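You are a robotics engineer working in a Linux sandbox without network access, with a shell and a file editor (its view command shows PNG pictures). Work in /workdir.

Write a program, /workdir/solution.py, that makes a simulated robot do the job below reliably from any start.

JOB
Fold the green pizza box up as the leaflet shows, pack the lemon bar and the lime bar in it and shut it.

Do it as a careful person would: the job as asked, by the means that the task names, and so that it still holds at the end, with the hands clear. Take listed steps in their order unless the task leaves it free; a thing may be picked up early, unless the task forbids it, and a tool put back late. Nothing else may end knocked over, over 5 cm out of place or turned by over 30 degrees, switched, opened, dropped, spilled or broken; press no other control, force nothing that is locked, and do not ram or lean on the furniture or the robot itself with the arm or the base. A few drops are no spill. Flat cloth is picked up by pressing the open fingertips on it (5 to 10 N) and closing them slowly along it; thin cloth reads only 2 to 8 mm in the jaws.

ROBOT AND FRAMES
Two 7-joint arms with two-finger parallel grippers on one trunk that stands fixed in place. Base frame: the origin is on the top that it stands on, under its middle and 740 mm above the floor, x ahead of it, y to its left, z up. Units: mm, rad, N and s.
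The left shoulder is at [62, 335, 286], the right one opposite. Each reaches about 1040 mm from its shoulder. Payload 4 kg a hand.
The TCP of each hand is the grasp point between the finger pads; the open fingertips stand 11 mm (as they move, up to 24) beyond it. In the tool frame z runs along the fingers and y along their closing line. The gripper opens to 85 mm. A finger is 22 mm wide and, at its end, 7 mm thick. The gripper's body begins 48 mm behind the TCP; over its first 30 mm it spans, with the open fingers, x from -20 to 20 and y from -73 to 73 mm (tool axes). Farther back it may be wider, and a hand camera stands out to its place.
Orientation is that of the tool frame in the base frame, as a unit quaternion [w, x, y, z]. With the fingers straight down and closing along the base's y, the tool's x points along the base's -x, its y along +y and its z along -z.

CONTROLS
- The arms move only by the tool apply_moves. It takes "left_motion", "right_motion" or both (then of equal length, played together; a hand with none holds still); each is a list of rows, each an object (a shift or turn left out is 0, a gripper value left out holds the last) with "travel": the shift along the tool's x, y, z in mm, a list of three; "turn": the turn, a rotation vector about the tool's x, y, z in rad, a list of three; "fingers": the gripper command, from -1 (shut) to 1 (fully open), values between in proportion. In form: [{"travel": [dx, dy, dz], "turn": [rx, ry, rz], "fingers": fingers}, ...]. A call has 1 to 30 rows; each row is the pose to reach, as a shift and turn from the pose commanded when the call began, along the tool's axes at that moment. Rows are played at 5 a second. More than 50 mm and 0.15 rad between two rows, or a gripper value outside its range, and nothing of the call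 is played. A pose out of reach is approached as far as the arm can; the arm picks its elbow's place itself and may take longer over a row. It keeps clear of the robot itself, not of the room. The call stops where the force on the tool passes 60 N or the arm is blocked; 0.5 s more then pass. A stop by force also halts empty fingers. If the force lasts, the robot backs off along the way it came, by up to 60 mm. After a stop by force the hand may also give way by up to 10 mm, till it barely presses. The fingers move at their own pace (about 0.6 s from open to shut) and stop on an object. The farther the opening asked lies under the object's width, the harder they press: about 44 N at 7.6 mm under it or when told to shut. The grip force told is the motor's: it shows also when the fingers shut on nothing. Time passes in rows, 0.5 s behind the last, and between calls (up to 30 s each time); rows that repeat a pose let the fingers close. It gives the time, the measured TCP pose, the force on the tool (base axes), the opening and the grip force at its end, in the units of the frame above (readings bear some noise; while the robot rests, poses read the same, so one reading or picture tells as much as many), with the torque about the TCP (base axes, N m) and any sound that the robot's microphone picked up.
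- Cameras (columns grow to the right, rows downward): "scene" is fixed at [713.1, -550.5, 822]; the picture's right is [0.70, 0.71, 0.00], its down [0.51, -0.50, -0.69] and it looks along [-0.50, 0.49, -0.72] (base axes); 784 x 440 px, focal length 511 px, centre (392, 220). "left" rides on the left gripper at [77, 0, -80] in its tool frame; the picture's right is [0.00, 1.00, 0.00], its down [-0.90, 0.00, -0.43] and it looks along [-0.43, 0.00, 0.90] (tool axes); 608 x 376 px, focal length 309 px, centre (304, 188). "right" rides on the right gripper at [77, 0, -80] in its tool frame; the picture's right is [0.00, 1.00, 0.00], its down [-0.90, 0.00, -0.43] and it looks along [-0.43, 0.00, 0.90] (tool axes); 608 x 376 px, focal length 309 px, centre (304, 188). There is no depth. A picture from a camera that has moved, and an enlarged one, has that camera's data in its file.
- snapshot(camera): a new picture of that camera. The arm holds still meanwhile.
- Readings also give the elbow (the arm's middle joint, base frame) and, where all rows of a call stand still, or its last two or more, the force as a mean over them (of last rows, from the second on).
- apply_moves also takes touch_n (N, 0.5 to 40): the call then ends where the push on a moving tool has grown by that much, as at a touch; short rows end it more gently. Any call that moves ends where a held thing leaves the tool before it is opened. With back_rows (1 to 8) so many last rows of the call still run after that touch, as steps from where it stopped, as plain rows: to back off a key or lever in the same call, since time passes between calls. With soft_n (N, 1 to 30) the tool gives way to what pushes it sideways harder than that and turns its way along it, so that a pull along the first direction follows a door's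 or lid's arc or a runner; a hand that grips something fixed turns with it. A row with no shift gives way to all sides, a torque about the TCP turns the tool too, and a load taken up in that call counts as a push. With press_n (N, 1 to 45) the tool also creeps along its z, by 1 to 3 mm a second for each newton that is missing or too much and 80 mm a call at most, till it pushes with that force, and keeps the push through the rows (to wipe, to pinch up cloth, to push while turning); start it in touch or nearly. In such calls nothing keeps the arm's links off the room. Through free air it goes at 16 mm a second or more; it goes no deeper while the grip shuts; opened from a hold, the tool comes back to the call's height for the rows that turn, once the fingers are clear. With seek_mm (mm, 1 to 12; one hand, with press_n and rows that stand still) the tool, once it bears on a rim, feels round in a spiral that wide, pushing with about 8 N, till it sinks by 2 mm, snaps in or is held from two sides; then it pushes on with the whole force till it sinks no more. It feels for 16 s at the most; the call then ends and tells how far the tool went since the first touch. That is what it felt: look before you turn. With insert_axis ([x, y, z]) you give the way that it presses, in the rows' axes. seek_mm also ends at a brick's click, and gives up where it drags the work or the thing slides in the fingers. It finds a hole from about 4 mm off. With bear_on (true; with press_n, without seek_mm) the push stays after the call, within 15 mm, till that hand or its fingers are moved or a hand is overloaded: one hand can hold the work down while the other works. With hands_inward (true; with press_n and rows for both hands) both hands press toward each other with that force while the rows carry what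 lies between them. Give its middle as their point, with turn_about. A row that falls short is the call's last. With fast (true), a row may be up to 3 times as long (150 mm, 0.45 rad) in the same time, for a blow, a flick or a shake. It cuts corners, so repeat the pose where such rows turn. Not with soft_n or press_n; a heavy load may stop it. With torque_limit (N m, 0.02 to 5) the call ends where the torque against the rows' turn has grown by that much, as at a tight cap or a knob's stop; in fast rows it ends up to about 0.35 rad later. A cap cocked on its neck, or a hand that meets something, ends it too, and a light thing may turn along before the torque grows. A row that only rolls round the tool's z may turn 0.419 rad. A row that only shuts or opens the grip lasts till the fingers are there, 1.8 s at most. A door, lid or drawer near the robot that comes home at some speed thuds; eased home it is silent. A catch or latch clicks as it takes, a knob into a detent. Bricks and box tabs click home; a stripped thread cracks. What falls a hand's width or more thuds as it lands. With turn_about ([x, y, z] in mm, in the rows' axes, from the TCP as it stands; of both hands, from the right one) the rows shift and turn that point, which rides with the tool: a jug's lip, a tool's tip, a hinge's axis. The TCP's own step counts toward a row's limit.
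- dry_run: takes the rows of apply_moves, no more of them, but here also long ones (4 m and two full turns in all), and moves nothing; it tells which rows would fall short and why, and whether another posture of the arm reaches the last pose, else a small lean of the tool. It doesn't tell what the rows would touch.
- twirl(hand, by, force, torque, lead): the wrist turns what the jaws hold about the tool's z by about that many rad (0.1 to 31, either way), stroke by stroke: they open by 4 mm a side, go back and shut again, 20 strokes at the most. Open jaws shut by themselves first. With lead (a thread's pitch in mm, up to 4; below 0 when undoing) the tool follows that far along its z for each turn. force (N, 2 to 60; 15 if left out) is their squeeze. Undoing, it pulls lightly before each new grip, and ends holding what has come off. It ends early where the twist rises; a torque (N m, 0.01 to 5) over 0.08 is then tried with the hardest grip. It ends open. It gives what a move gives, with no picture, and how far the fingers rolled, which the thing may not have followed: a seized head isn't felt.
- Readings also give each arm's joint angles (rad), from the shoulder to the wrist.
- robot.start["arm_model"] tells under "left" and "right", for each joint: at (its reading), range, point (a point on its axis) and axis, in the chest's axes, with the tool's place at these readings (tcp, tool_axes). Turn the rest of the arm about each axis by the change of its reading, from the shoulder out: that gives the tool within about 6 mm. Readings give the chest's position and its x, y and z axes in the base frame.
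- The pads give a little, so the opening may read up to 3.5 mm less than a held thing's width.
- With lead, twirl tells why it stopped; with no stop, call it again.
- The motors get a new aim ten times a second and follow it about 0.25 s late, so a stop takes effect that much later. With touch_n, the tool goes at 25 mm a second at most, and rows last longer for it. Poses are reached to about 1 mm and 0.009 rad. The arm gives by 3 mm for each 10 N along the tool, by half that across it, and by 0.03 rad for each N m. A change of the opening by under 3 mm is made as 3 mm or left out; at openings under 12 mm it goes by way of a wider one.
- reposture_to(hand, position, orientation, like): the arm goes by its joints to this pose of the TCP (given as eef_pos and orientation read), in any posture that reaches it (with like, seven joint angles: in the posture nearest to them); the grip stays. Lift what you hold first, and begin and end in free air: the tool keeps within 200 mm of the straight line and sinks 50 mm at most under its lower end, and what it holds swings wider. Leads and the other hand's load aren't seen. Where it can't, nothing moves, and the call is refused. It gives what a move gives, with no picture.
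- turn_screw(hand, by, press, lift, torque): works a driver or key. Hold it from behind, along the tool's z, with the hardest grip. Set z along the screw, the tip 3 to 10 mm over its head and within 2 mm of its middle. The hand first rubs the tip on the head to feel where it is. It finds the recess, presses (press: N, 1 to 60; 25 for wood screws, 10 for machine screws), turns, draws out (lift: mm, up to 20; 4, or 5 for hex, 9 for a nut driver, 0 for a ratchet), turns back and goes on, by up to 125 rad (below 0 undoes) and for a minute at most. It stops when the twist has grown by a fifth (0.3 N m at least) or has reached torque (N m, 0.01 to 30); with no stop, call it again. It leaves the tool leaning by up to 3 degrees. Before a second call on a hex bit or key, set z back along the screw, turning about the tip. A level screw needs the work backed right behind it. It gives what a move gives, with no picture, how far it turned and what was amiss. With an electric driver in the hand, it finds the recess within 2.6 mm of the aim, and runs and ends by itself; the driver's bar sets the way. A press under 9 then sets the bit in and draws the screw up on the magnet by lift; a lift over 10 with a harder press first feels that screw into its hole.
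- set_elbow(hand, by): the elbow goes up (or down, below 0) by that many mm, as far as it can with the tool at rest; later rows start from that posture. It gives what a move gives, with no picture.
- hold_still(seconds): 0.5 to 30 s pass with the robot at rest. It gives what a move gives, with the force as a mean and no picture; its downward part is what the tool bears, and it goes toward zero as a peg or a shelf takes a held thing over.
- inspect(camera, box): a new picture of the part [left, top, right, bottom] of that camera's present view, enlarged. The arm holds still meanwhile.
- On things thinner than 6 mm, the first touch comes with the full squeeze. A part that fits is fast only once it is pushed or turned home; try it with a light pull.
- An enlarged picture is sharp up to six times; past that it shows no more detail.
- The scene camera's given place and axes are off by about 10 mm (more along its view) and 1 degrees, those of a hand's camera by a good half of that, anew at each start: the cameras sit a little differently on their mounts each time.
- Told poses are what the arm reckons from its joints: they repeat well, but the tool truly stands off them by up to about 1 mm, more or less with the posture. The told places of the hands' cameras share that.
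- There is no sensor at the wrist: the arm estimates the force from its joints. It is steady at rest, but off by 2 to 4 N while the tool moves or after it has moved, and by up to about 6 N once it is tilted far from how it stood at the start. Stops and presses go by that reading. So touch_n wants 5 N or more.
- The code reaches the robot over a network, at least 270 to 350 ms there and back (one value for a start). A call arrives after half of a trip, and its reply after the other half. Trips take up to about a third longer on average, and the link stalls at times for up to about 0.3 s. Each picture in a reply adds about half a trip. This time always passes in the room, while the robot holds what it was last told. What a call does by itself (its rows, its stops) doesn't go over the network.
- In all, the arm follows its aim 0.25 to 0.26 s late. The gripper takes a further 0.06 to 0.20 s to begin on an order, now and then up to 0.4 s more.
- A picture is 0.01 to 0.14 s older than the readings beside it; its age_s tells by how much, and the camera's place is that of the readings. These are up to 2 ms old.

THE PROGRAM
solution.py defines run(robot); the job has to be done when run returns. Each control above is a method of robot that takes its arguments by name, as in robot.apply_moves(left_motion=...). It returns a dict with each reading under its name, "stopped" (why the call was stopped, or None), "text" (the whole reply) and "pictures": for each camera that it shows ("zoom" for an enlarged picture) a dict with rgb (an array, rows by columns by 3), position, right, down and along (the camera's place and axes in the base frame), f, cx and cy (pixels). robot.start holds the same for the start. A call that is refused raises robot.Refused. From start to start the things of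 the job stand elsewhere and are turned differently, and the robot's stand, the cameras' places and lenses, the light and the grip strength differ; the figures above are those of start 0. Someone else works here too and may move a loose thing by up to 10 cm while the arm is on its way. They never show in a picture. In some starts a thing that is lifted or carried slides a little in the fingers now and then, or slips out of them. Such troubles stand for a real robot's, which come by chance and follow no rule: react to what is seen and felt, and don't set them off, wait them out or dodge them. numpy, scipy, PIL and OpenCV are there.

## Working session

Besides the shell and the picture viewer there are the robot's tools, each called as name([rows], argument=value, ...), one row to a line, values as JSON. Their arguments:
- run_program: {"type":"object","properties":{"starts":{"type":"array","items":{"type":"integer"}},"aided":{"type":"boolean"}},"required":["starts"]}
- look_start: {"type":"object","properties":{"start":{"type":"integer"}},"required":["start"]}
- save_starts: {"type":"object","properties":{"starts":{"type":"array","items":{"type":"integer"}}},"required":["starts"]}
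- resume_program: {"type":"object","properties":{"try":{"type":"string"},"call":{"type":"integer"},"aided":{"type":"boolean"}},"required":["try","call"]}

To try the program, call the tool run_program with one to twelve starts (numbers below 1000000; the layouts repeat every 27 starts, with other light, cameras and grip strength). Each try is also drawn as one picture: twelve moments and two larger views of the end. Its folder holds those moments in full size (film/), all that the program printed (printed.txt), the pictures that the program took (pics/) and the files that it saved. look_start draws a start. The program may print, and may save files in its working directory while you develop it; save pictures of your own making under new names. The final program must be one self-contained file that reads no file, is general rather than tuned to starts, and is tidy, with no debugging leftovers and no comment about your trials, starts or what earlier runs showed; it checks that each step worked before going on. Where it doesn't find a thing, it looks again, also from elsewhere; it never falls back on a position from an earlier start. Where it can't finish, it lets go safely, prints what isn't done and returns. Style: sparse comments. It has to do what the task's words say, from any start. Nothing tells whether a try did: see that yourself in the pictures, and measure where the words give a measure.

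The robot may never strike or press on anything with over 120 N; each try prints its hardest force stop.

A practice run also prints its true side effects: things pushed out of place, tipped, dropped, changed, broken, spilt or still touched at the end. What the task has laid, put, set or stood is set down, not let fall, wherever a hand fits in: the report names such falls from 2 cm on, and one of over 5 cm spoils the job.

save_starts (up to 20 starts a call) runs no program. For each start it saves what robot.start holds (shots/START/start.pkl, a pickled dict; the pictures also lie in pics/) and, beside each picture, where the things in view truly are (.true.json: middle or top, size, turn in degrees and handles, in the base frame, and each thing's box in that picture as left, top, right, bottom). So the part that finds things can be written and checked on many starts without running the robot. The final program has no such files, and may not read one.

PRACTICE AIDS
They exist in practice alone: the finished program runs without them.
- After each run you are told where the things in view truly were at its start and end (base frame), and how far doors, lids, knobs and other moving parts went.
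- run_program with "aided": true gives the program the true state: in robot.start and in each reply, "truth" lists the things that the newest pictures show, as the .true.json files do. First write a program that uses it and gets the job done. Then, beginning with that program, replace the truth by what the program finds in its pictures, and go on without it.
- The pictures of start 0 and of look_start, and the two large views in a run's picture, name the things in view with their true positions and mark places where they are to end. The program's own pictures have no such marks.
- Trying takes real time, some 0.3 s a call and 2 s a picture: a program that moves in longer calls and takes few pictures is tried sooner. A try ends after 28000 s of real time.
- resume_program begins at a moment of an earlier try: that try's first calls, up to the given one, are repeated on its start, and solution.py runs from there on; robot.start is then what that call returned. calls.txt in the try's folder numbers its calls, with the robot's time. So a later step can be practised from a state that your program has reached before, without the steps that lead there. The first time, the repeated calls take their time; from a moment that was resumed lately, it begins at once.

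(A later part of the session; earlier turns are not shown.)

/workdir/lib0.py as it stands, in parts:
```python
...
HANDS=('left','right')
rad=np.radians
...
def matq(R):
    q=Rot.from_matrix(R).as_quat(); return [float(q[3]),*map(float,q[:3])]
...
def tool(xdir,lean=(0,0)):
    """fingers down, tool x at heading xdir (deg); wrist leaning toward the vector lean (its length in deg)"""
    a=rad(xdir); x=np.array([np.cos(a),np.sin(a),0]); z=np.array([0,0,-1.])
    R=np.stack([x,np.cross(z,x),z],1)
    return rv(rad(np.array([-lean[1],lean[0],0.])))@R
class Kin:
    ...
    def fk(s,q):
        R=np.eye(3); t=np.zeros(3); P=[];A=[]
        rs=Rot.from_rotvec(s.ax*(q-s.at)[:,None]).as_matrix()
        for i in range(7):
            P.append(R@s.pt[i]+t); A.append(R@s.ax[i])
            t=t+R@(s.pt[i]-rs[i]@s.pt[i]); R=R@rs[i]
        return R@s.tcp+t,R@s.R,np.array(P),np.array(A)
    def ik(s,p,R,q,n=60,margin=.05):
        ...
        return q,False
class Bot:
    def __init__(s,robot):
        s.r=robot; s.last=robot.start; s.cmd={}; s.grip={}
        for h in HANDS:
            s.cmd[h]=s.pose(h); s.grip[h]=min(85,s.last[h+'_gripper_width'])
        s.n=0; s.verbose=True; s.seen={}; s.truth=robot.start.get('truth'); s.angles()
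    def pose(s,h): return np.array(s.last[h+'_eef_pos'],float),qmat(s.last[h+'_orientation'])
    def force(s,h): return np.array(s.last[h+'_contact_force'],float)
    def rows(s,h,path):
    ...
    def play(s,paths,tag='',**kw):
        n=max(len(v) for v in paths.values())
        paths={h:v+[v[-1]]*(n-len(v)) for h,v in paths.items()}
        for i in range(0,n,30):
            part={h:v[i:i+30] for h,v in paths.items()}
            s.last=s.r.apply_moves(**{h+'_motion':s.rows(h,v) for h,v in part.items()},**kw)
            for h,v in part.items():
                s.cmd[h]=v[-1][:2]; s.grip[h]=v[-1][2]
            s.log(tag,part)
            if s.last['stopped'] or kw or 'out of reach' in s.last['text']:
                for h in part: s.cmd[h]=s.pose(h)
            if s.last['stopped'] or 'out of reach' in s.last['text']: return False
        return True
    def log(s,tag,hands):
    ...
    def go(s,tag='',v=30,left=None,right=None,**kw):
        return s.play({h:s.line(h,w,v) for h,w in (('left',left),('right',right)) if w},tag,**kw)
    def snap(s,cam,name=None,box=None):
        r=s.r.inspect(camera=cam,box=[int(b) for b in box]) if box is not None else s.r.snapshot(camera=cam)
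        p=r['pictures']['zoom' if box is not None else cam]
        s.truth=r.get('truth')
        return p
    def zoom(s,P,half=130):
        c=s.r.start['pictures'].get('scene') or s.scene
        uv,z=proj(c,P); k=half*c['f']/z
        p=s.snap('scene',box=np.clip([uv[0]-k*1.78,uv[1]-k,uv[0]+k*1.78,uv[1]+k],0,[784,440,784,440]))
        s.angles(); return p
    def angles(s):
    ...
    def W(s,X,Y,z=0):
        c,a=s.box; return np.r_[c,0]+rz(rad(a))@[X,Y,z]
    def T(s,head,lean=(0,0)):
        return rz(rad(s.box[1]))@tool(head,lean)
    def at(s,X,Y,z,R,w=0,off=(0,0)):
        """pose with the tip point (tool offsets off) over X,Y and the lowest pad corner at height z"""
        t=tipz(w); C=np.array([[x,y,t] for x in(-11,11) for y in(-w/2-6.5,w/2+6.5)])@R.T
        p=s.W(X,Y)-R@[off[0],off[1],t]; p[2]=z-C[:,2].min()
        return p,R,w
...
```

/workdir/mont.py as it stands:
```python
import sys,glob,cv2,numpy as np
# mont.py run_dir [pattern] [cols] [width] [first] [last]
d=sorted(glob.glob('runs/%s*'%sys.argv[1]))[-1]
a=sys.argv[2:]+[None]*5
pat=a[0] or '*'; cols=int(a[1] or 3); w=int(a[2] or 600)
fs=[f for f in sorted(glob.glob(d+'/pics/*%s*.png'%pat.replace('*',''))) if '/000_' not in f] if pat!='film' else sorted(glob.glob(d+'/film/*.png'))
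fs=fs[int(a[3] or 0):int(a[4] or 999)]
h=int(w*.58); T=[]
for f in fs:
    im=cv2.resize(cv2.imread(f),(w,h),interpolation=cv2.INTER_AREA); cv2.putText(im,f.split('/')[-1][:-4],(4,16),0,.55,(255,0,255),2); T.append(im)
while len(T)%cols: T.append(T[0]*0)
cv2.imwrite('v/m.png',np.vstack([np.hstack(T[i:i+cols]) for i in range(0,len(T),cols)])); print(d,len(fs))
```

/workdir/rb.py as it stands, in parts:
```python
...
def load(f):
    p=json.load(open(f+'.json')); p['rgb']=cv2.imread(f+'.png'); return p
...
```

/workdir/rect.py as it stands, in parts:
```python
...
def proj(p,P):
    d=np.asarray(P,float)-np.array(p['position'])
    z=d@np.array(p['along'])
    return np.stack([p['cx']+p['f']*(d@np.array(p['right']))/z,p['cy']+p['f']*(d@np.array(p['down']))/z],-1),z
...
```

```bash
cd /workdir; cut -c1-260 runs/007*/printed.txt | head -40; python3 mont.py 007
```

```text
      T: pizza box=[149, -112, 2]y-168 lemon bar=[288, 205, 10]y-160 lime bar=[45, 204, 10]y-53
[6] over |L [399.6 250.3 199.8] e[-0.4  0.3 -0.2] a0.000 w0.0 F[0.1 0.1 0.9] |R [ 155.4 -140.2   72.1] e[0.2 1.1 1.1] a0.008 w85.2 F[ 1.   0.6 -0.6]
[7] down |L F[0.1 0.  0.9] |R [ 155.6 -140.1   71.9] e[ 0.4  1.2 52.9] a0.008 w85.2 F[ 1.1  1.2 -0.7] right hand out of reach, approached as far as the arm can: row 1 (row 1: joint 4 at its end (1 is at the shoulder); short by 27.0 mm and 0.0 rad)
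[8] press |L F[0.2 0.1 0.8] |R [ 156.8 -139.    64.2] e[ 1.6  2.3 53.2] a0.009 w85.2 F[-0.4  0.5  0.2] right hand out of reach, approached as far as the arm can: row 4 (row 4: joint 4 at its end (1 is at the shoulder); short by 4.0 mm and 0.0 rad)
[11] drag |L F[ 0.1 -0.1  0.9] |R [ 183.1 -134.6   13.4] e[-1.5  0.5  2.4] a0.007 w85.5 F[-4.1 -1.2 10.5]
[12] drag |L F[ 0.2 -0.1  0.8] |R [ 203.4 -130.8   12.8] e[-0.7  0.1  1.8] a0.008 w86.1 F[-2.7  0.8  6.7]
      T: pizza box=[166, -107, 2]y-172
[14] up |L F[0.1 0.  0.8] |R [ 204.2 -130.6   50.9] e[ 0.1  0.3 -0.1] a0.006 w85.2 F[-0.2  0.6 -0.6]
[16] over |L [391.7 222.5 195.1] e[ 84.7 283.3  49.2] a0.286 w0.0 F[1.2 0.4 1.3] |R [ 196.4 -139.1   54.4] e[ 31.5  32.  -10.6] a0.283 w0.0 F[ 0.3 -0.1 -0.3] right hand out of reach, approached as far as the arm can: row 1 (row 1: joint 4 at its end (1 is at t
[17] down |L [384.1 198.1 181.6] e[ 77.1 258.9 145.7] a0.258 w0.0 F[-0.7 -0.5 -0.3] |R [ 196.4 -138.7   54.3] e[31.5 32.4 23.3] a0.283 w0.0 F[-0.1  0.8 -0.1] right hand out of reach, approached as far as the arm can: row 1 (row 1: joint 4 at its end (1 is at t
[18] hold |L [382.8 193.6 179. ] e[20.9 70.2 42.2] a0.070 w0.0 F[ 0.3  1.1 -0.7] |R [ 196.3 -137.3   53.2] e[31.4 33.8 30.2] a0.275 w0.0 F[ 1.4 -0.3  0. ] right hand out of reach, approached as far as the arm can: row 2 (row 2: joint 4 at its end (1 is at the 
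[25] edge |L [366.3 143.6 148.7] e[-0.4 -0.6 -0.8] a0.004 w0.0 F[-0.5  0.3  0.3] |R F[ 1.4 -0.4  0.2]
[32] edge |L [350.6  94.  119.1] e[ 0.  -0.7 -0.8] a0.007 w0.0 F[0.  0.3 0. ] |R F[ 1.5 -0.4  0.1]
[38] edge |L [334.9  44.9  90.1] e[ 0.4 -0.4 -0.3] a0.003 w0.0 F[0.7 0.1 1.4] |R F[ 1.3 -0.4 -0.2]
[46] edge |L [318.5  -5.3  60.4] e[ 0.1 -1.1 -0.5] a0.003 w0.0 F[ 1.  -0.6  0.4] |R F[ 1.3 -0.2 -0.1]
[52] edge |L [302.1 -54.3  31.3] e[-0.1 -0.7 -0.1] a0.008 w0.0 F[0.3 1.7 1.4] |R F[ 1.4 -0.2  0. ]
[54] edge |L [300.1 -62.6  26.7] e[ 0.5 -0.8  0.3] a0.004 w0.0 F[1.8 0.1 1.2] |R F[ 1.4 -0.2 -0.1]
      T: pizza box=[165, -107, 2]y-172
[57] a8 |L [298.5 -62.4  33.1] e[ 0.4 -0.4 -0. ] a0.004 w0.0 F[ 1.3 -0.3  0.3] |R F[ 1.4 -0.3  0.1]
[59] a16 |L [297.4 -63.   39.2] e[ 0.7 -0.8 -0.5] a0.004 w0.0 F[ 0.6  0.1 -0.2] |R F[ 1.4 -0.3  0.1]
[62] a30 |L [292.4 -63.8  50.3] e[ 0.2 -0.9 -0.1] a0.005 w0.0 F[ 0.4 -0.5 -0.1] |R F[ 1.4 -0.4  0.2]
[65] a45 |L [284.5 -64.6  58.8] e[-0.1 -0.7 -0.1] a0.005 w0.0 F[ 0.  -0.2  0.3] |R F[ 1.2 -0.3  0.1]
[68] a60 |L [274.9 -65.7  58.6] e[ 0.1 -0.4 -0.3] a0.005 w0.0 F[ 1.8 -0.3  0.9] |R F[ 1.5 -0.5  0.1]
[70] X-78 |L [253.2 -68.9  58.7] e[ 0.7 -0.5 -0.2] a0.005 w0.0 F[-0.9 -0.3  0.6] |R F[ 1.4 -0.2  0.3]
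[72] back |L [294.2 -63.2  58.2] e[ 0.1 -0.6 -0.7] a0.005 w0.0 F[ 0.1 -2.2  1.1] |R F[ 1.5 -0.4  0.1]
[76] X-68 |L [242.6 -70.4  60.6] e[-0.  -0.6 -0.3] a0.003 w0.0 F[0.7 0.7 0.8] |R F[ 1.5 -0.2  0.3]
[78] back |L [294.4 -63.3  58.5] e[ 0.3 -0.7 -0.4] a0.002 w0.0 F[0.1 0.5 1.3] |R F[ 1.4 -0.3  0.3]
[83] X-58 |L [233.1 -71.9  59. ] e[ 0.4 -0.7  0.1] a0.003 w0.0 F[0.6 0.4 0.1] |R F[ 1.4 -0.4  0.4]
[85] back |L [293.9 -63.   58.3] e[-0.2 -0.4 -0.6] a0.003 w0.0 F[ 0.3 -1.4  1.4] |R F[ 1.4 -0.6  0.1]
[90] X-50 |L [225.2 -73.2  53.4] e[ 0.4 -0.9 -0.5] a0.002 w0.0 F[-0.3  0.1  1.2] |R F[ 1.4 -0.4  0.3]
[92] back |L [294.9 -63.1  59. ] e[ 0.8 -0.5  0.1] a0.003 w0.0 F[1.2 0.5 1.2] |R F[ 1.3 -0.4  0.2]
runs/007_start0 6
```

View /workdir/v/m.png

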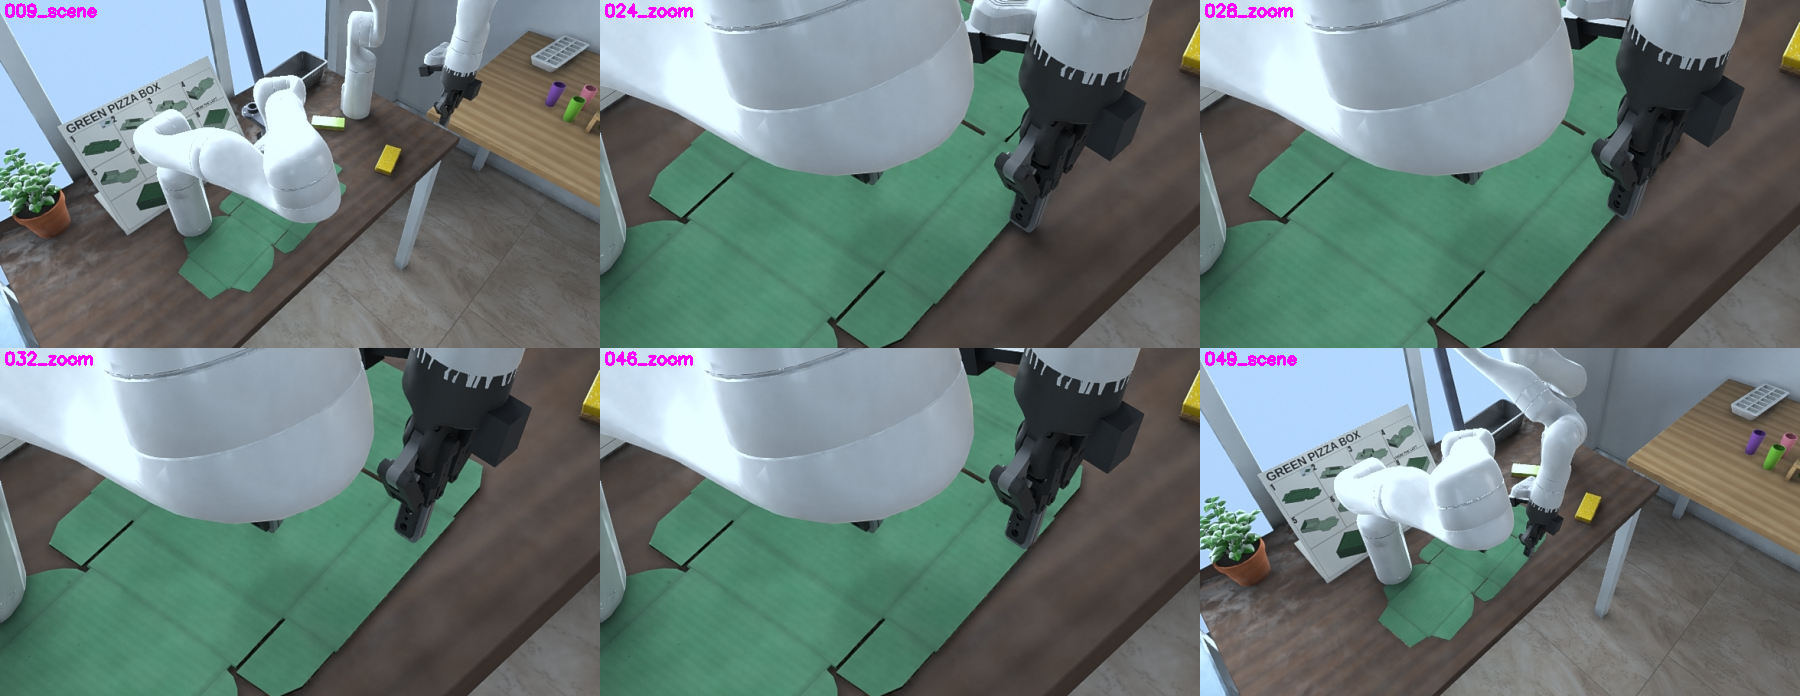

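```bash
cd /workdir; cat > e3.py <<'EOF'
def run(robot):
    b=Bot(robot); b.box=b.tbox
    b.go('away',right=[([450,-330,250],tool(180),0)],left=[([330,0,150],tool(180))])
    R=b.T(0)
    b.go('down',left=[b.at(0,0,50,R,85),b.at(0,0,8,R,85)])
    b.go('press',v=3,left=[b.at(0,0,0,R,85)]*2)
    b.box=(np.array([225,-50]),-180); R=b.T(0)
    b.go('drag',v=8,left=[b.at(0,0,0,R,85)])
    b.go('up',left=[b.at(0,0,60,R,85),b.at(-60,-60,100,R,0)])
    b.snap('scene'); b.angles()
    b.box=b.tbox
    H=b.T(0,(0,5)); F=b.T(0,(-5,-15))
    b.go('over',right=[b.at(0,55,40,H)],left=[b.at(-133,-20,60,F,0,(11,0))])
    b.go('down',right=[b.at(0,55,6,H)],left=[b.at(-133,-20,10,F,0,(11,0))])
    b.go('hold',v=3,right=[b.at(0,55,-2,H)]*2,left=[b.at(-133,-20,.5,F,0,(11,0))]*2)
    b.go('edge',v=2,left=[b.at(-125.5,-20,.5,F,0,(11,0))]*2)
    def arc(a,r=48): return b.at(-76.5-r*np.cos(rad(a)),-20,min(33,.5+r*np.sin(rad(a))),F,0,(11,0))
    for a in (8,16,30,45,60):
        b.go(f'a{a}',v=2,left=[arc(a)]+[(None,)]*2)
        if a in (16,45): b.zoom(b.W(-60,0,30))
    for X,z in ((-78,33),(-68,35),(-58,33),(-50,28)):
        b.go(f'X{X}',v=8,left=[b.at(X,-20,z,F,0,(11,0))]+[(None,)]*2)
        b.go('back',v=10,left=[b.at(-120,-20,33,F,0,(11,0))])
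    b.zoom(b.W(-60,0,30))
    b.last=robot.hold_still(seconds=10); b.log('',[])
EOF
cat lib0.py e3.py > solution.py
```

```text
(no output)
```

run_program(starts=[0], aided=true)

```text
start 0: the program ran to its end; ended at 57 s after 27 calls; force stops 0; side effects: none; picture: runs/008_start0/film.png
truly, at the start (base frame, mm): green pizza box middle [149.0, -112.0, 2.0], turned -168.0 degrees; lemon bar middle [288.0, 205.0, 10.0], turned -160.0 degrees; green pizza box inside top [150.0, -113.0, 3.0], turned -168.0 degrees; lime bar middle [45.0, 204.0, 10.0], turned -53.0 degrees; green pizza box left side middle [249.0, -91.0, 2.0], turned to -0.0 degrees (shut 90.0, open 0.0); green pizza box left back ear middle [271.0, -195.0, 2.0], turned to 0.0 degrees (shut 90.0, open 0.0); green pizza box left front ear middle [228.0, 14.0, 2.0], turned to -0.0 degrees (shut 90.0, open 0.0); green pizza box left lid wing middle [282.0, -301.0, 2.0], turned to 0.0 degrees (shut 90.0, open 0.0); green pizza box back wall middle [171.0, -217.0, 2.0], turned to -0.0 degrees (shut 90.0, open 0.0); green pizza box front wall middle [128.0, -6.0, 2.0], turned to -0.0 degrees (shut 90.0, open 0.0); green pizza box wall top middle [122.0, 22.0, 2.0], turned to -0.0 degrees (shut 90.0, open 0.0); green pizza box inner wall middle [116.0, 50.0, 2.0], turned to 0.0 degrees (shut 90.0, open 0.0); green pizza box lid middle [192.0, -317.0, 2.0], turned to 0.0 degrees (shut 90.0, open 0.0); green lolly mould middle [590.0, 784.0, 39.0], turned 0.0 degrees
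truly, at the end (base frame, mm): green pizza box middle [149.0, -112.0, 2.0], turned -168.0 degrees; lemon bar middle [288.0, 205.0, 10.0], turned -160.0 degrees; green pizza box inside top [150.0, -113.0, 3.0], turned -168.0 degrees; lime bar middle [45.0, 204.0, 10.0], turned -53.0 degrees; green pizza box left side middle [249.0, -91.0, 2.0], turned to -0.0 degrees (shut 90.0, open 0.0); green pizza box left front ear middle [228.0, 14.0, 2.0], turned to 0.0 degrees (shut 90.0, open 0.0); green pizza box left back ear middle [271.0, -195.0, 2.0], turned to 0.0 degrees (shut 90.0, open 0.0); green pizza box back wall middle [171.0, -217.0, 2.0], turned to -0.0 degrees (shut 90.0, open 0.0); green pizza box left lid wing middle [282.0, -301.0, 2.0], turned to 0.0 degrees (shut 90.0, open 0.0); green pizza box lid middle [192.0, -317.0, 2.0], turned to -0.0 degrees (shut 90.0, open 0.0); green pizza box front wall middle [128.0, -6.0, 2.0], turned to -0.0 degrees (shut 90.0, open 0.0); green pizza box wall top middle [122.0, 22.0, 2.0], turned to 0.0 degrees (shut 90.0, open 0.0); green pizza box right back ear middle [71.0, -237.0, 2.0], turned to 0.0 degrees (shut 90.0, open 0.0); green pizza box inner wall middle [116.0, 50.0, 2.0], turned to 0.0 degrees (shut 90.0, open 0.0); green pizza box right lid wing middle [103.0, -338.0, 2.0], turned to 0.0 degrees (shut 90.0, open 0.0); green pizza box right side middle [49.0, -132.0, 2.0], turned to -0.0 degrees (shut 90.0, open 0.0)
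truly, parts that move: green pizza box left side turns from 90 (shut) to 0 (open) degrees: -0 at the start, -0 to -0 on the way, -0 at the end; green pizza box left back ear turns from 90 (shut) to 0 (open) degrees: 0 at the start, 0 to 0 on the way, 0 at the end; green pizza box left front ear turns from 90 (shut) to 0 (open) degrees: -0 at the start, -0 to -0 on the way, 0 at the end; green pizza box left lid wing turns from 90 (shut) to 0 (open) degrees: 0 at the start, 0 to 0 on the way, 0 at the end; green pizza box back wall turns from 90 (shut) to 0 (open) degrees: -0 at the start, -0 to -0 on the way, -0 at the end; green pizza box front wall turns from 90 (shut) to 0 (open) degrees: -0 at the start, -0 to -0 on the way, -0 at the end; green pizza box wall top turns from 90 (shut) to 0 (open) degrees: -0 at the start, -0 to -0 on the way, 0 at the end; green pizza box inner wall turns from 90 (shut) to 0 (open) degrees: 0 at the start, 0 to 0 on the way, 0 at the end
 a0.053 w0.0 F[ 1.2 -0.7  0.4] right hand out of reach, approached as far as the arm can: row 1 (row 1: joint 4 at its end (1 is at the shoulder); short by 24.0 mm and 0.017 rad)
[17] hold |L [286.4 -56.4  49.2] e[-0.  -0.3 22.8] a0.003 w0.0 F[-0.4 -1.9  1.1] |R [ 221.  -198.6   99. ] e[ 48.2 -24.2  60.8] a0.036 w0.0 F[ 0.5  0.9 -0.3] right hand out of reach, approached as far as the arm can: row 4 (row 4: joint 4 at its end (1 is at the shoulder); short by 5.0 mm and 0.0 rad)
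[20] edge |L [279.  -57.3  26.8] e[-0.1  0.3  0.4] a0.004 w0.0 F[ 1.6 -0.5  1.2] |R F[ 0.4  1.  -0.3]
[22] a8 |L [277.8 -57.7  33.7] e[0.2 0.2 0.6] a0.004 w0.0 F[-0.3  1.2  0.7] |R F[ 0.3  1.2 -0.2]
[24] a16 |L [275.8 -57.6  40. ] e[-0.5  0.6  0.3] a0.004 w0.0 F[0.5 0.1 1.1] |R F[ 0.4  0.9 -0.3]
[28] a30 |L [271.9 -59.6  50.7] e[ 0.1 -0.4  0.3] a0.004 w0.0 F[-0.7  0.1 -0.4] |R F[ 0.4  0.9 -0.3]
[30] a45 |L [264.4 -60.7  59.3] e[0.  0.1 0.4] a0.004 w0.0 F[ 1.3 -0.3 -0.1] |R F[ 0.5  0.9 -0.4]
[33] a60 |L [254.4 -63.   59.2] e[-0.2 -0.2  0.3] a0.001 w0.0 F[ 1.1 -0.8  0.7] |R F[ 0.3  0.9 -0.4]
[34] X-78 |L [253. -63.  59.] e[20.4  4.5  0.1] a0.004 w0.0 F[2.  0.3 1.1] |R F[ 0.5  0.9 -0.3] left hand out of reach, approached as far as the arm can: row 1 (row 1: the arm would meet the robot's body; short by 6.0 mm and 0.0 rad)
[35] back |L [273.1 -58.5  59.8] e[-0.6  0.3  0.9] a0.008 w0.0 F[-0.8 -0.5  0.5] |R F[ 0.3  1.  -0.3]
[37] X-68 |L [253.4 -63.4  59.9] e[30.6  6.2 -1. ] a0.008 w0.0 F[ 0.5 -0.4  0. ] |R F[ 0.5  0.8 -0.4] left hand out of reach, approached as far as the arm can: row 4 (row 4: joint 7 at its end (1 is at the shoulder); short by 9.0 mm and 0.0 rad)
[38] back |L [273.4 -58.5  59. ] e[-0.3  0.3  0.1] a0.004 w0.0 F[0.6 0.2 0.1] |R F[ 0.5  0.9 -0.4]
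[40] X-58 |L [253.  -62.6  58.6] e[39.9  9.1 -0.3] a0.004 w0.0 F[ 1.8 -0.7  1.3] |R F[ 0.5  0.9 -0.4] left hand out of reach, approached as far as the arm can: row 4 (row 4: joint 7 at its end (1 is at the shoulder); short by 10.0 mm and 0.0 rad)
[42] back |L [273.8 -58.8  59.4] e[ 0.1 -0.   0.5] a0.003 w0.0 F[ 1.7 -0.8  1.1] |R F[ 0.1  0.9 -0.4]
[43] X-50 |L [252.9 -62.9  57.6] e[47.7 10.4  3.7] a0.004 w0.0 F[1.  1.3 1.3] |R F[ 0.4  1.1 -0.4] left hand out of reach, approached as far as the arm can: row 4 (row 4: joint 7 at its end (1 is at the shoulder); short by 11.0 mm and 0.0 rad)
[45] back |L [274.  -58.7  58.8] e[ 0.3  0.1 -0.1] a0.009 w0.0 F[ 0.2 -0.9  0.5] |R F[ 0.4  1.  -0.3]
[56]  |L F[ 0.  -0.8  0.5] |R F[0.6 1.2 0. ]
```

```bash
cd /workdir; cut -c1-260 runs/008*/printed.txt | head -22; python3 mont.py 008 '' 2 700
```

```text
      T: pizza box=[149, -112, 2]y-168 lemon bar=[288, 205, 10]y-160 lime bar=[45, 204, 10]y-53
[4] away |L [329.1   0.2 148.9] e[-0.9  0.2 -1.1] a0.003 w85.2 F[-0.4 -0.8 -0.3] |R [ 449.9 -330.1  250.1] e[-0.1 -0.1  0.1] a0.004 w0.0 F[-0.3  0.7  0.1]
[6] down |L [290.  -24.3 130.7] e[141.   87.7 111.7] a0.169 w85.2 F[0.9 0.  0.9] |R F[-0.4  0.6  0.1] left hand out of reach, approached as far as the arm can: row 2 (row 2: the arm would meet the robot's body; short by 7.0 mm and 0.0 rad)
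[7] press |L [290.1 -24.1 130.3] e[61.4 38.3 51.6] a0.066 w85.2 F[1.  0.  0.7] |R F[-0.4  0.5 -0.1] left hand out of reach, approached as far as the arm can: row 2 (row 2: the arm would meet the robot's body; short by 6.0 mm and 0.0 rad)
[8] drag |L [290.1 -24.2 130.4] e[ 65.1  25.8 119.4] a0.048 w85.2 F[1.  0.1 0.6] |R F[-0.5  0.5  0.1] left hand out of reach, approached as far as the arm can: row 1 (row 1: the arm would meet the robot's body; short by 8.0 mm and 0.0 rad)
[9] up |L [290.1 -24.2 130.4] e[  5.1 -34.2   6.2] a0.048 w85.2 F[1.  0.  0.6] |R F[-0.5  0.5  0. ] left hand out of reach, approached as far as the arm can: row 1 (row 1: the arm would meet the robot's body; short by 23.0 mm and 0.017 rad)
[13] over |L [286.1 -56.1  85.1] e[-0.3 -0.  -0.8] a0.004 w0.0 F[1.  1.1 0.6] |R [ 225.3 -203.9  105.9] e[ 64.4 -36.   41.2] a0.053 w0.0 F[ 0.1 -1.3 -0.4] right hand out of reach, approached as far as the arm can: row 11 (row 11: joint 4 at its end (1 is at th
[15] down |L [285.7 -55.9  60.2] e[-0.7  0.2 24.3] a0.005 w0.0 F[0.2 1.2 1.5] |R [ 223.8 -202.5  104.8] e[ 62.9 -34.6  74.1] a0.053 w0.0 F[ 1.2 -0.7  0.4] right hand out of reach, approached as far as the arm can: row 1 (row 1: joint 4 at its end (1 is at the 
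[17] hold |L [286.4 -56.4  49.2] e[-0.  -0.3 22.8] a0.003 w0.0 F[-0.4 -1.9  1.1] |R [ 221.  -198.6   99. ] e[ 48.2 -24.2  60.8] a0.036 w0.0 F[ 0.5  0.9 -0.3] right hand out of reach, approached as far as the arm can: row 4 (row 4: joint 4 at its end (1 is at t
[20] edge |L [279.  -57.3  26.8] e[-0.1  0.3  0.4] a0.004 w0.0 F[ 1.6 -0.5  1.2] |R F[ 0.4  1.  -0.3]
[22] a8 |L [277.8 -57.7  33.7] e[0.2 0.2 0.6] a0.004 w0.0 F[-0.3  1.2  0.7] |R F[ 0.3  1.2 -0.2]
[24] a16 |L [275.8 -57.6  40. ] e[-0.5  0.6  0.3] a0.004 w0.0 F[0.5 0.1 1.1] |R F[ 0.4  0.9 -0.3]
[28] a30 |L [271.9 -59.6  50.7] e[ 0.1 -0.4  0.3] a0.004 w0.0 F[-0.7  0.1 -0.4] |R F[ 0.4  0.9 -0.3]
[30] a45 |L [264.4 -60.7  59.3] e[0.  0.1 0.4] a0.004 w0.0 F[ 1.3 -0.3 -0.1] |R F[ 0.5  0.9 -0.4]
[33] a60 |L [254.4 -63.   59.2] e[-0.2 -0.2  0.3] a0.001 w0.0 F[ 1.1 -0.8  0.7] |R F[ 0.3  0.9 -0.4]
[34] X-78 |L [253. -63.  59.] e[20.4  4.5  0.1] a0.004 w0.0 F[2.  0.3 1.1] |R F[ 0.5  0.9 -0.3] left hand out of reach, approached as far as the arm can: row 1 (row 1: the arm would meet the robot's body; short by 6.0 mm and 0.0 rad)
[35] back |L [273.1 -58.5  59.8] e[-0.6  0.3  0.9] a0.008 w0.0 F[-0.8 -0.5  0.5] |R F[ 0.3  1.  -0.3]
[37] X-68 |L [253.4 -63.4  59.9] e[30.6  6.2 -1. ] a0.008 w0.0 F[ 0.5 -0.4  0. ] |R F[ 0.5  0.8 -0.4] left hand out of reach, approached as far as the arm can: row 4 (row 4: joint 7 at its end (1 is at the shoulder); short by 9.0 mm and 0.0 rad)
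[38] back |L [273.4 -58.5  59. ] e[-0.3  0.3  0.1] a0.004 w0.0 F[0.6 0.2 0.1] |R F[ 0.5  0.9 -0.4]
[40] X-58 |L [253.  -62.6  58.6] e[39.9  9.1 -0.3] a0.004 w0.0 F[ 1.8 -0.7  1.3] |R F[ 0.5  0.9 -0.4] left hand out of reach, approached as far as the arm can: row 4 (row 4: joint 7 at its end (1 is at the shoulder); short by 10.0 mm and 0.0 rad)
[42] back |L [273.8 -58.8  59.4] e[ 0.1 -0.   0.5] a0.003 w0.0 F[ 1.7 -0.8  1.1] |R F[ 0.1  0.9 -0.4]
[43] X-50 |L [252.9 -62.9  57.6] e[47.7 10.4  3.7] a0.004 w0.0 F[1.  1.3 1.3] |R F[ 0.4  1.1 -0.4] left hand out of reach, approached as far as the arm can: row 4 (row 4: joint 7 at its end (1 is at the shoulder); short by 11.0 mm and 0.0 rad)
runs/008_start0 4
```

View /workdir/v/m.png

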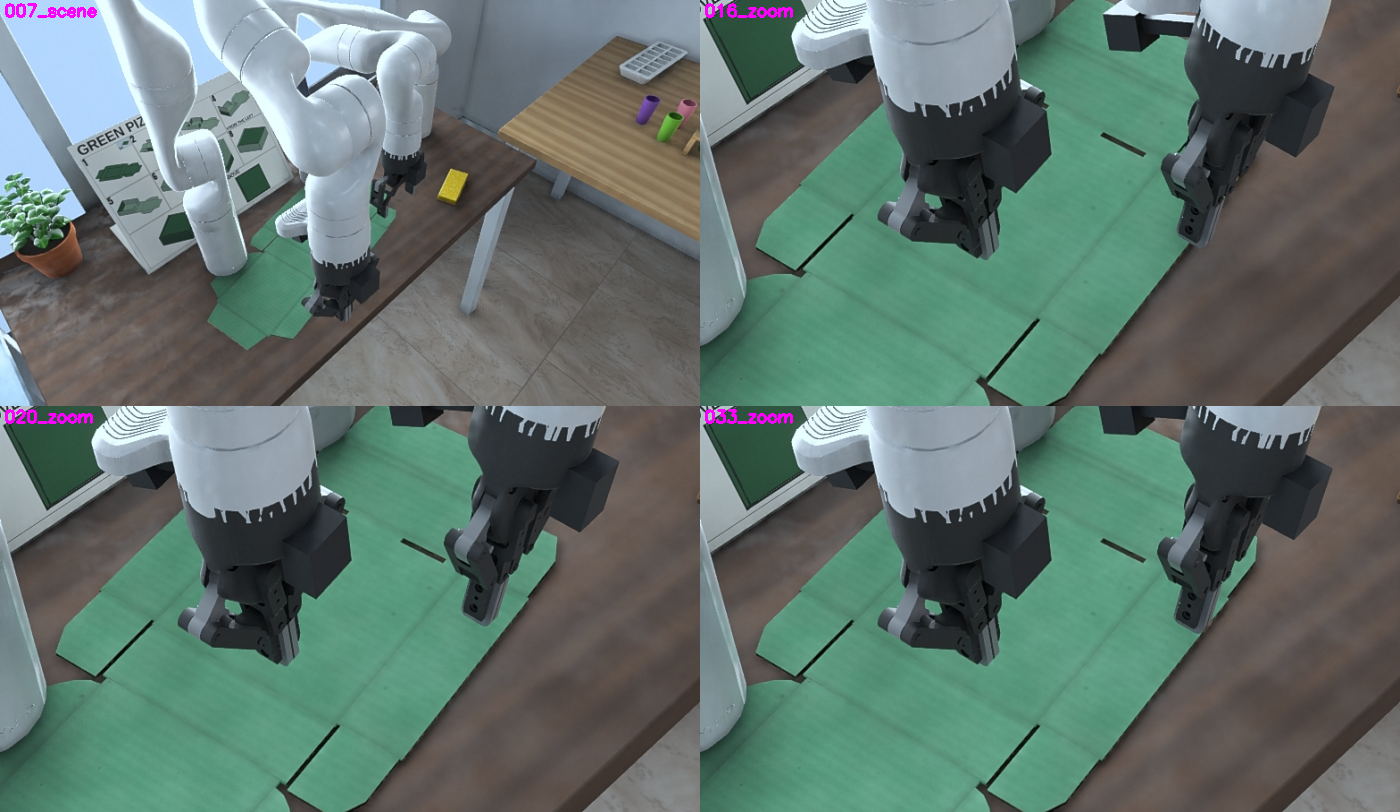

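```bash
cd /workdir; python3 - <<'EOF'
import pickle,numpy as np,cv2
from rect import proj
T=[]
for i in (15,18,17,16,19,12):
    s=pickle.load(open(f'shots/{i}/start.pkl','rb')); p=s['pictures']['scene']; im=p['rgb'].copy()
    for z in range(0,1001,100):
        for x,c in ((0,(255,0,0)),(-100,(0,255,0))):
            uv,d=proj(p,[x,0,z])
            if d>0: cv2.circle(im,tuple(uv.astype(int)),2,c,-1); cv2.putText(im,str(z//100),tuple(uv.astype(int)+3),0,.35,c)
    if i==15: im=cv2.resize(im[40:280,220:648],(784,440))
    T.append(im)
cv2.imwrite('v/m.png',np.vstack([np.hstack(T[:2]),np.hstack(T[2:4]),np.hstack(T[4:])])[...,::-1])
EOF
```

```text
(no output)
```

View /workdir/v/m.png

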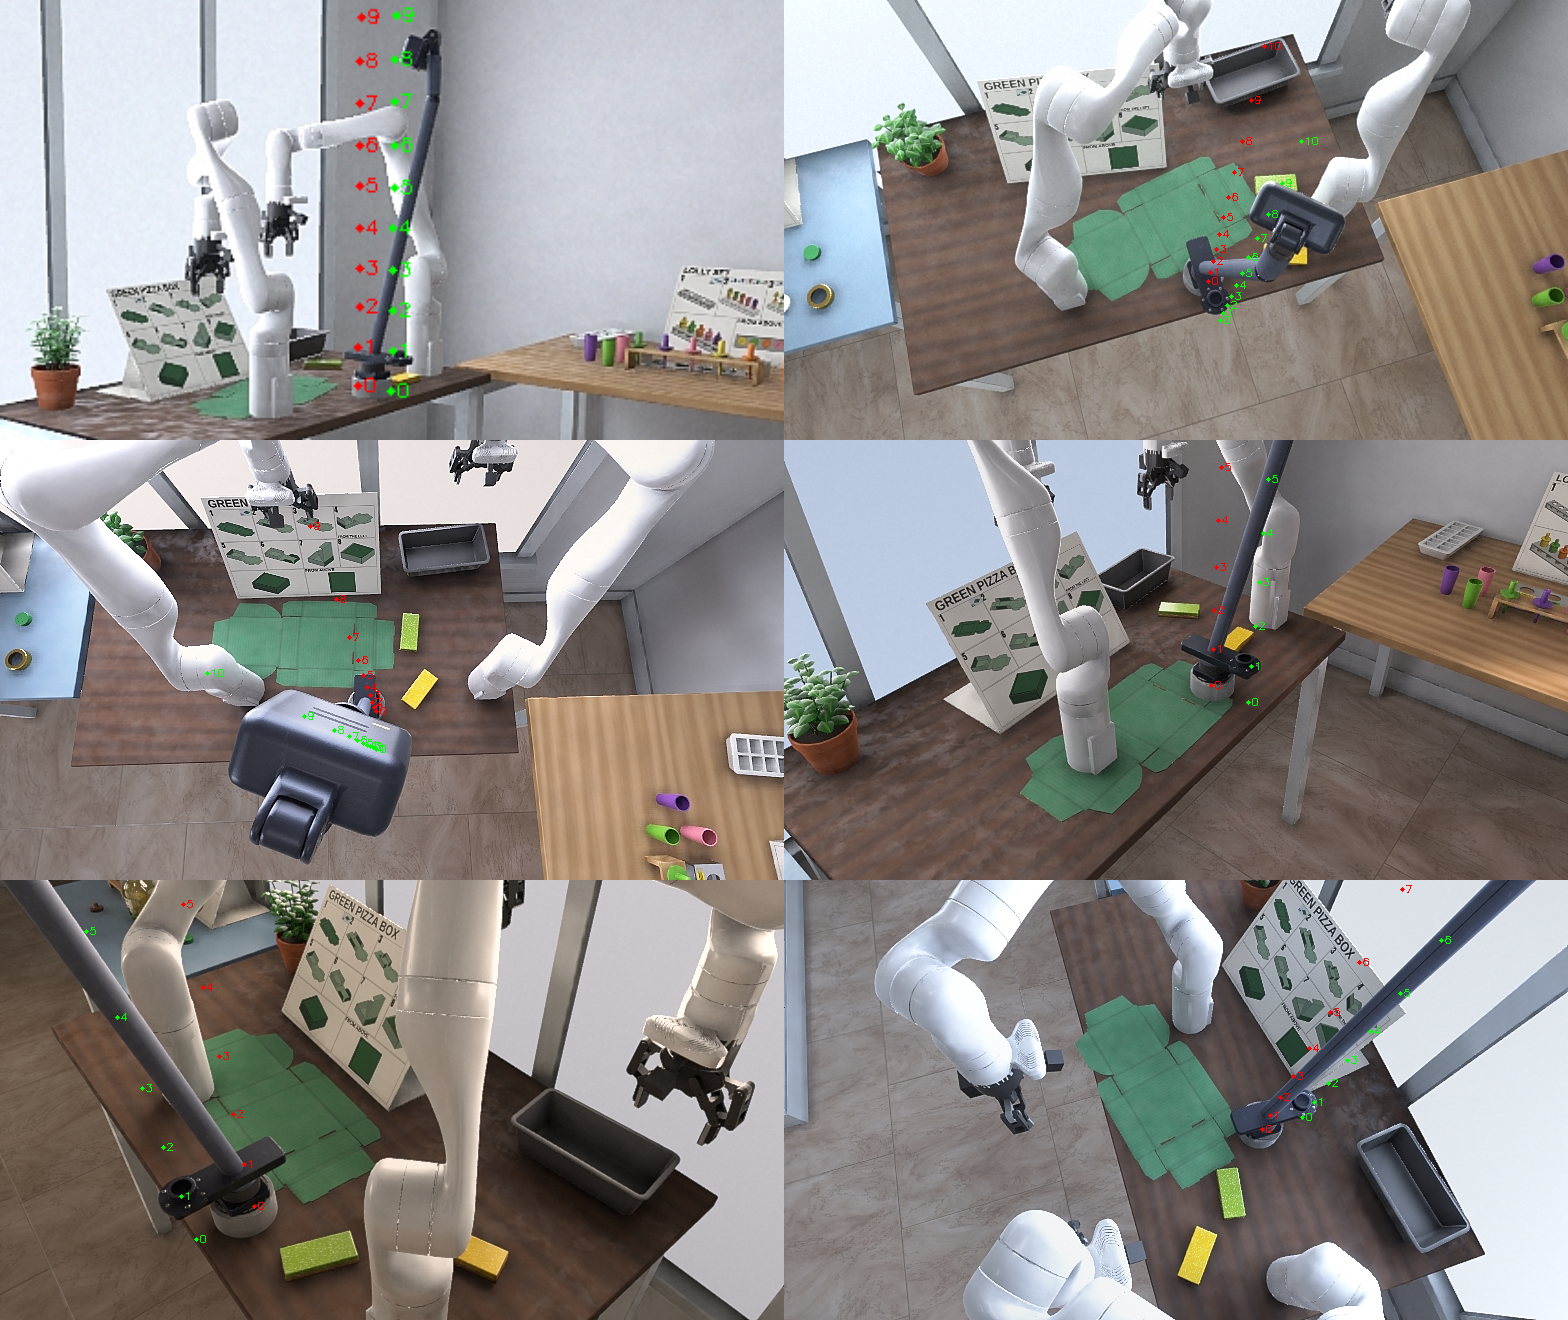

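```bash
cd /workdir; python3 - <<'EOF'
s=open('lib0.py').read()
s=s.replace("class Bot:","""    def seed(s,p,R,swivel=0):
        \"\"\"elbow-up posture for a pose\"\"\"
        best=None
        W=p-310*R[:,2]; S=s.pt[1]; az=np.arctan2(W[1]-S[1],W[0]-S[0])
        _,_,P,A=s.fk(s.at)
        sg=np.sign(s.ax[0][2])
        for sgn in (1,-1):
            for q7 in (-2,0,2):
                q,ok=s.ik(p,R,[sgn*az+swivel,.6,0,2.2,0,.4,q7],100)
                if ok:
                    E=s.fk(q)[2][3]; c=-E[2]+20*np.abs(q[[2,4]]).sum()
                    if best is None or c<best[0]: best=c,q
        return None if best is None else best[1]
class Short(Exception): pass
class Bot:""")
s=s.replace("s.n=0;","s.kin={h:Kin(robot.start,h) for h in HANDS} if 'arm_model' in robot.start else None; s.n=0;")
s=s.replace("""            if s.last['stopped'] or 'out of reach' in s.last['text']: return False
""","""            if 'out of reach' in s.last['text']:
                print({h:(s.last[h+'_joint angles'],s.last[h+'_elbow']) for h in HANDS}); raise Short()
            if s.last['stopped']: return False
""")
s=s.replace("    def snap(s","""    def stage(s,h,p,R,w=None):
        q=s.kin[h].seed(np.array(p,float),R)
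        print('stage',h,None if q is None else np.round(q,2).tolist())
        s.last=s.r.reposture_to(hand=h,position=list(map(float,p)),orientation=matq(R),like=q.tolist())
        s.cmd[h]=(np.array(p,float),R); s.log('stage',[h])
        print('   q',s.last[h+'_joint angles'],s.last[h+'_elbow'])
    def snap(s""")
open('lib0.py','w').write(s)
EOF
python3 - <<'EOF'
exec(open('/workdir/lib0.py').read())
import pickle
s=pickle.load(open('/workdir/shots/0/start.pkl','rb'))
for h,y in (('left',100),('right',-100)):
    k=Kin(s,h)
    print(k.fk(np.zeros(7))[2],k.fk(np.zeros(7))[3],k.fk(np.zeros(7))[:2])
    q=k.seed(np.array([250,y,50.]),tool(0)); print(np.round(q,2).tolist(),k.fk(q)[2])
EOF
```

```text
[[  60.3  330.   157.6]
 [  60.3  335.4  285.9]
 [  60.2  341.7  496.4]
 [  60.3  335.3  706.7]
 [  60.2  328.9  915.1]
 [  60.2  328.8 1021.1]
 [  60.3  328.5 1188.6]] [[ 0.  0. -1.]
 [ 0.  1.  0.]
 [ 0. -0.  1.]
 [ 0.  1.  0.]
 [ 0. -0.  1.]
 [ 0.  1.  0.]
 [ 0.  0.  1.]] (array([  60.2,  328.5, 1330.6]), array([[-1., -0.,  0.],
       [ 0., -1.,  0.],
       [ 0.,  0.,  1.]]))
[1.02, 0.49, 0.19, 2.33, -0.27, 0.34, -0.59] [[ 60.3 330.  157.6]
 [ 64.8 332.8 285.9]
 [121.8 251.9 471.7]
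 [168.5 163.4 656.9]
 [221.  120.5 459.7]
 [250.1 100.6 359.7]
 [250.1 100.4 192.2]]
[[  60.1 -330.   157.6]
 [  60.1 -335.4  285.9]
 [  60.1 -341.8  496.3]
 [  60.1 -335.4  706.7]
 [  60.1 -329.   915.1]
 [  60.1 -328.8 1021. ]
 [  60.1 -328.7 1188.5]] [[ 0.  0.  1.]
 [ 0.  1.  0.]
 [ 0. -0. -1.]
 [ 0.  1.  0.]
 [-0.  0. -1.]
 [ 0.  1.  0.]
 [ 0.  0. -1.]] (array([  60.1, -328.7, 1330.5]), array([[-1., -0., -0.],
       [ 0., -1., -0.],
       [-0., -0.,  1.]]))
[1.02, 0.49, 0.19, 2.33, -0.27, 0.34, -0.59] [[  60.1 -330.   157.6]
 [  64.7 -332.8  285.9]
 [ 121.7 -251.8  471.6]
 [ 168.5 -163.2  656.8]
 [ 221.1 -120.3  459.6]
 [ 250.1 -100.5  359.7]
 [ 250.1 -100.3  192.2]]
```

```bash
cd /workdir; cat > e3.py <<'EOF'
def run(robot):
    b=Bot(robot); b.box=b.tbox
    b.stage('left',[330,200,200],tool(0))
    R=b.T(180,(-15,0))
    b.stage('right',*b.at(-20,0,80,R,85)[:2])
    b.go('down',right=[b.at(-20,0,8,R,85)],left=[(None,None,0)])
    b.go('press',v=3,right=[b.at(-20,0,0,R,85)]*2)
    b.box=(np.array([225,-50]),-180); R=b.T(180,(-15,0))
    b.go('drag',v=8,right=[b.at(-20,0,0,R,85)])
    b.go('up',right=[b.at(-20,0,40,R,85)])
    b.snap('scene'); b.angles()
    b.box=b.tbox
    H=b.T(180,(0,0)); F=b.T(180,(-5,-15))
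    b.go('over',right=[b.at(0,50,40,H)],left=[b.at(-133,-20,60,F,0,(-11,0))])
    b.go('down',right=[b.at(0,50,6,H)],left=[b.at(-133,-20,10,F,0,(-11,0))])
    b.go('hold',v=3,right=[b.at(0,50,-2,H)]*2,left=[b.at(-133,-20,.5,F,0,(-11,0))]*2)
    b.go('edge',v=2,left=[b.at(-125.5,-20,.5,F,0,(-11,0))]*2)
    def arc(a,r=48): return b.at(-76.5-r*np.cos(rad(a)),-20,min(33,.5+r*np.sin(rad(a))),F,0,(-11,0))
    for a in (8,16,30,45,60):
        b.go(f'a{a}',v=2,left=[arc(a)]+[(None,)]*2)
        if a in (16,45): b.zoom(b.W(-60,0,30))
    for X,z in ((-78,33),(-68,35),(-58,33),(-50,28)):
        b.go(f'X{X}',v=8,left=[b.at(X,-20,z,F,0,(-11,0))]+[(None,)]*2)
        b.go('back',v=10,left=[b.at(-120,-20,33,F,0,(-11,0))])
    b.zoom(b.W(-60,0,30))
    b.last=robot.hold_still(seconds=10); b.log('',[])
EOF
cat lib0.py e3.py > solution.py
```

```text
(no output)
```

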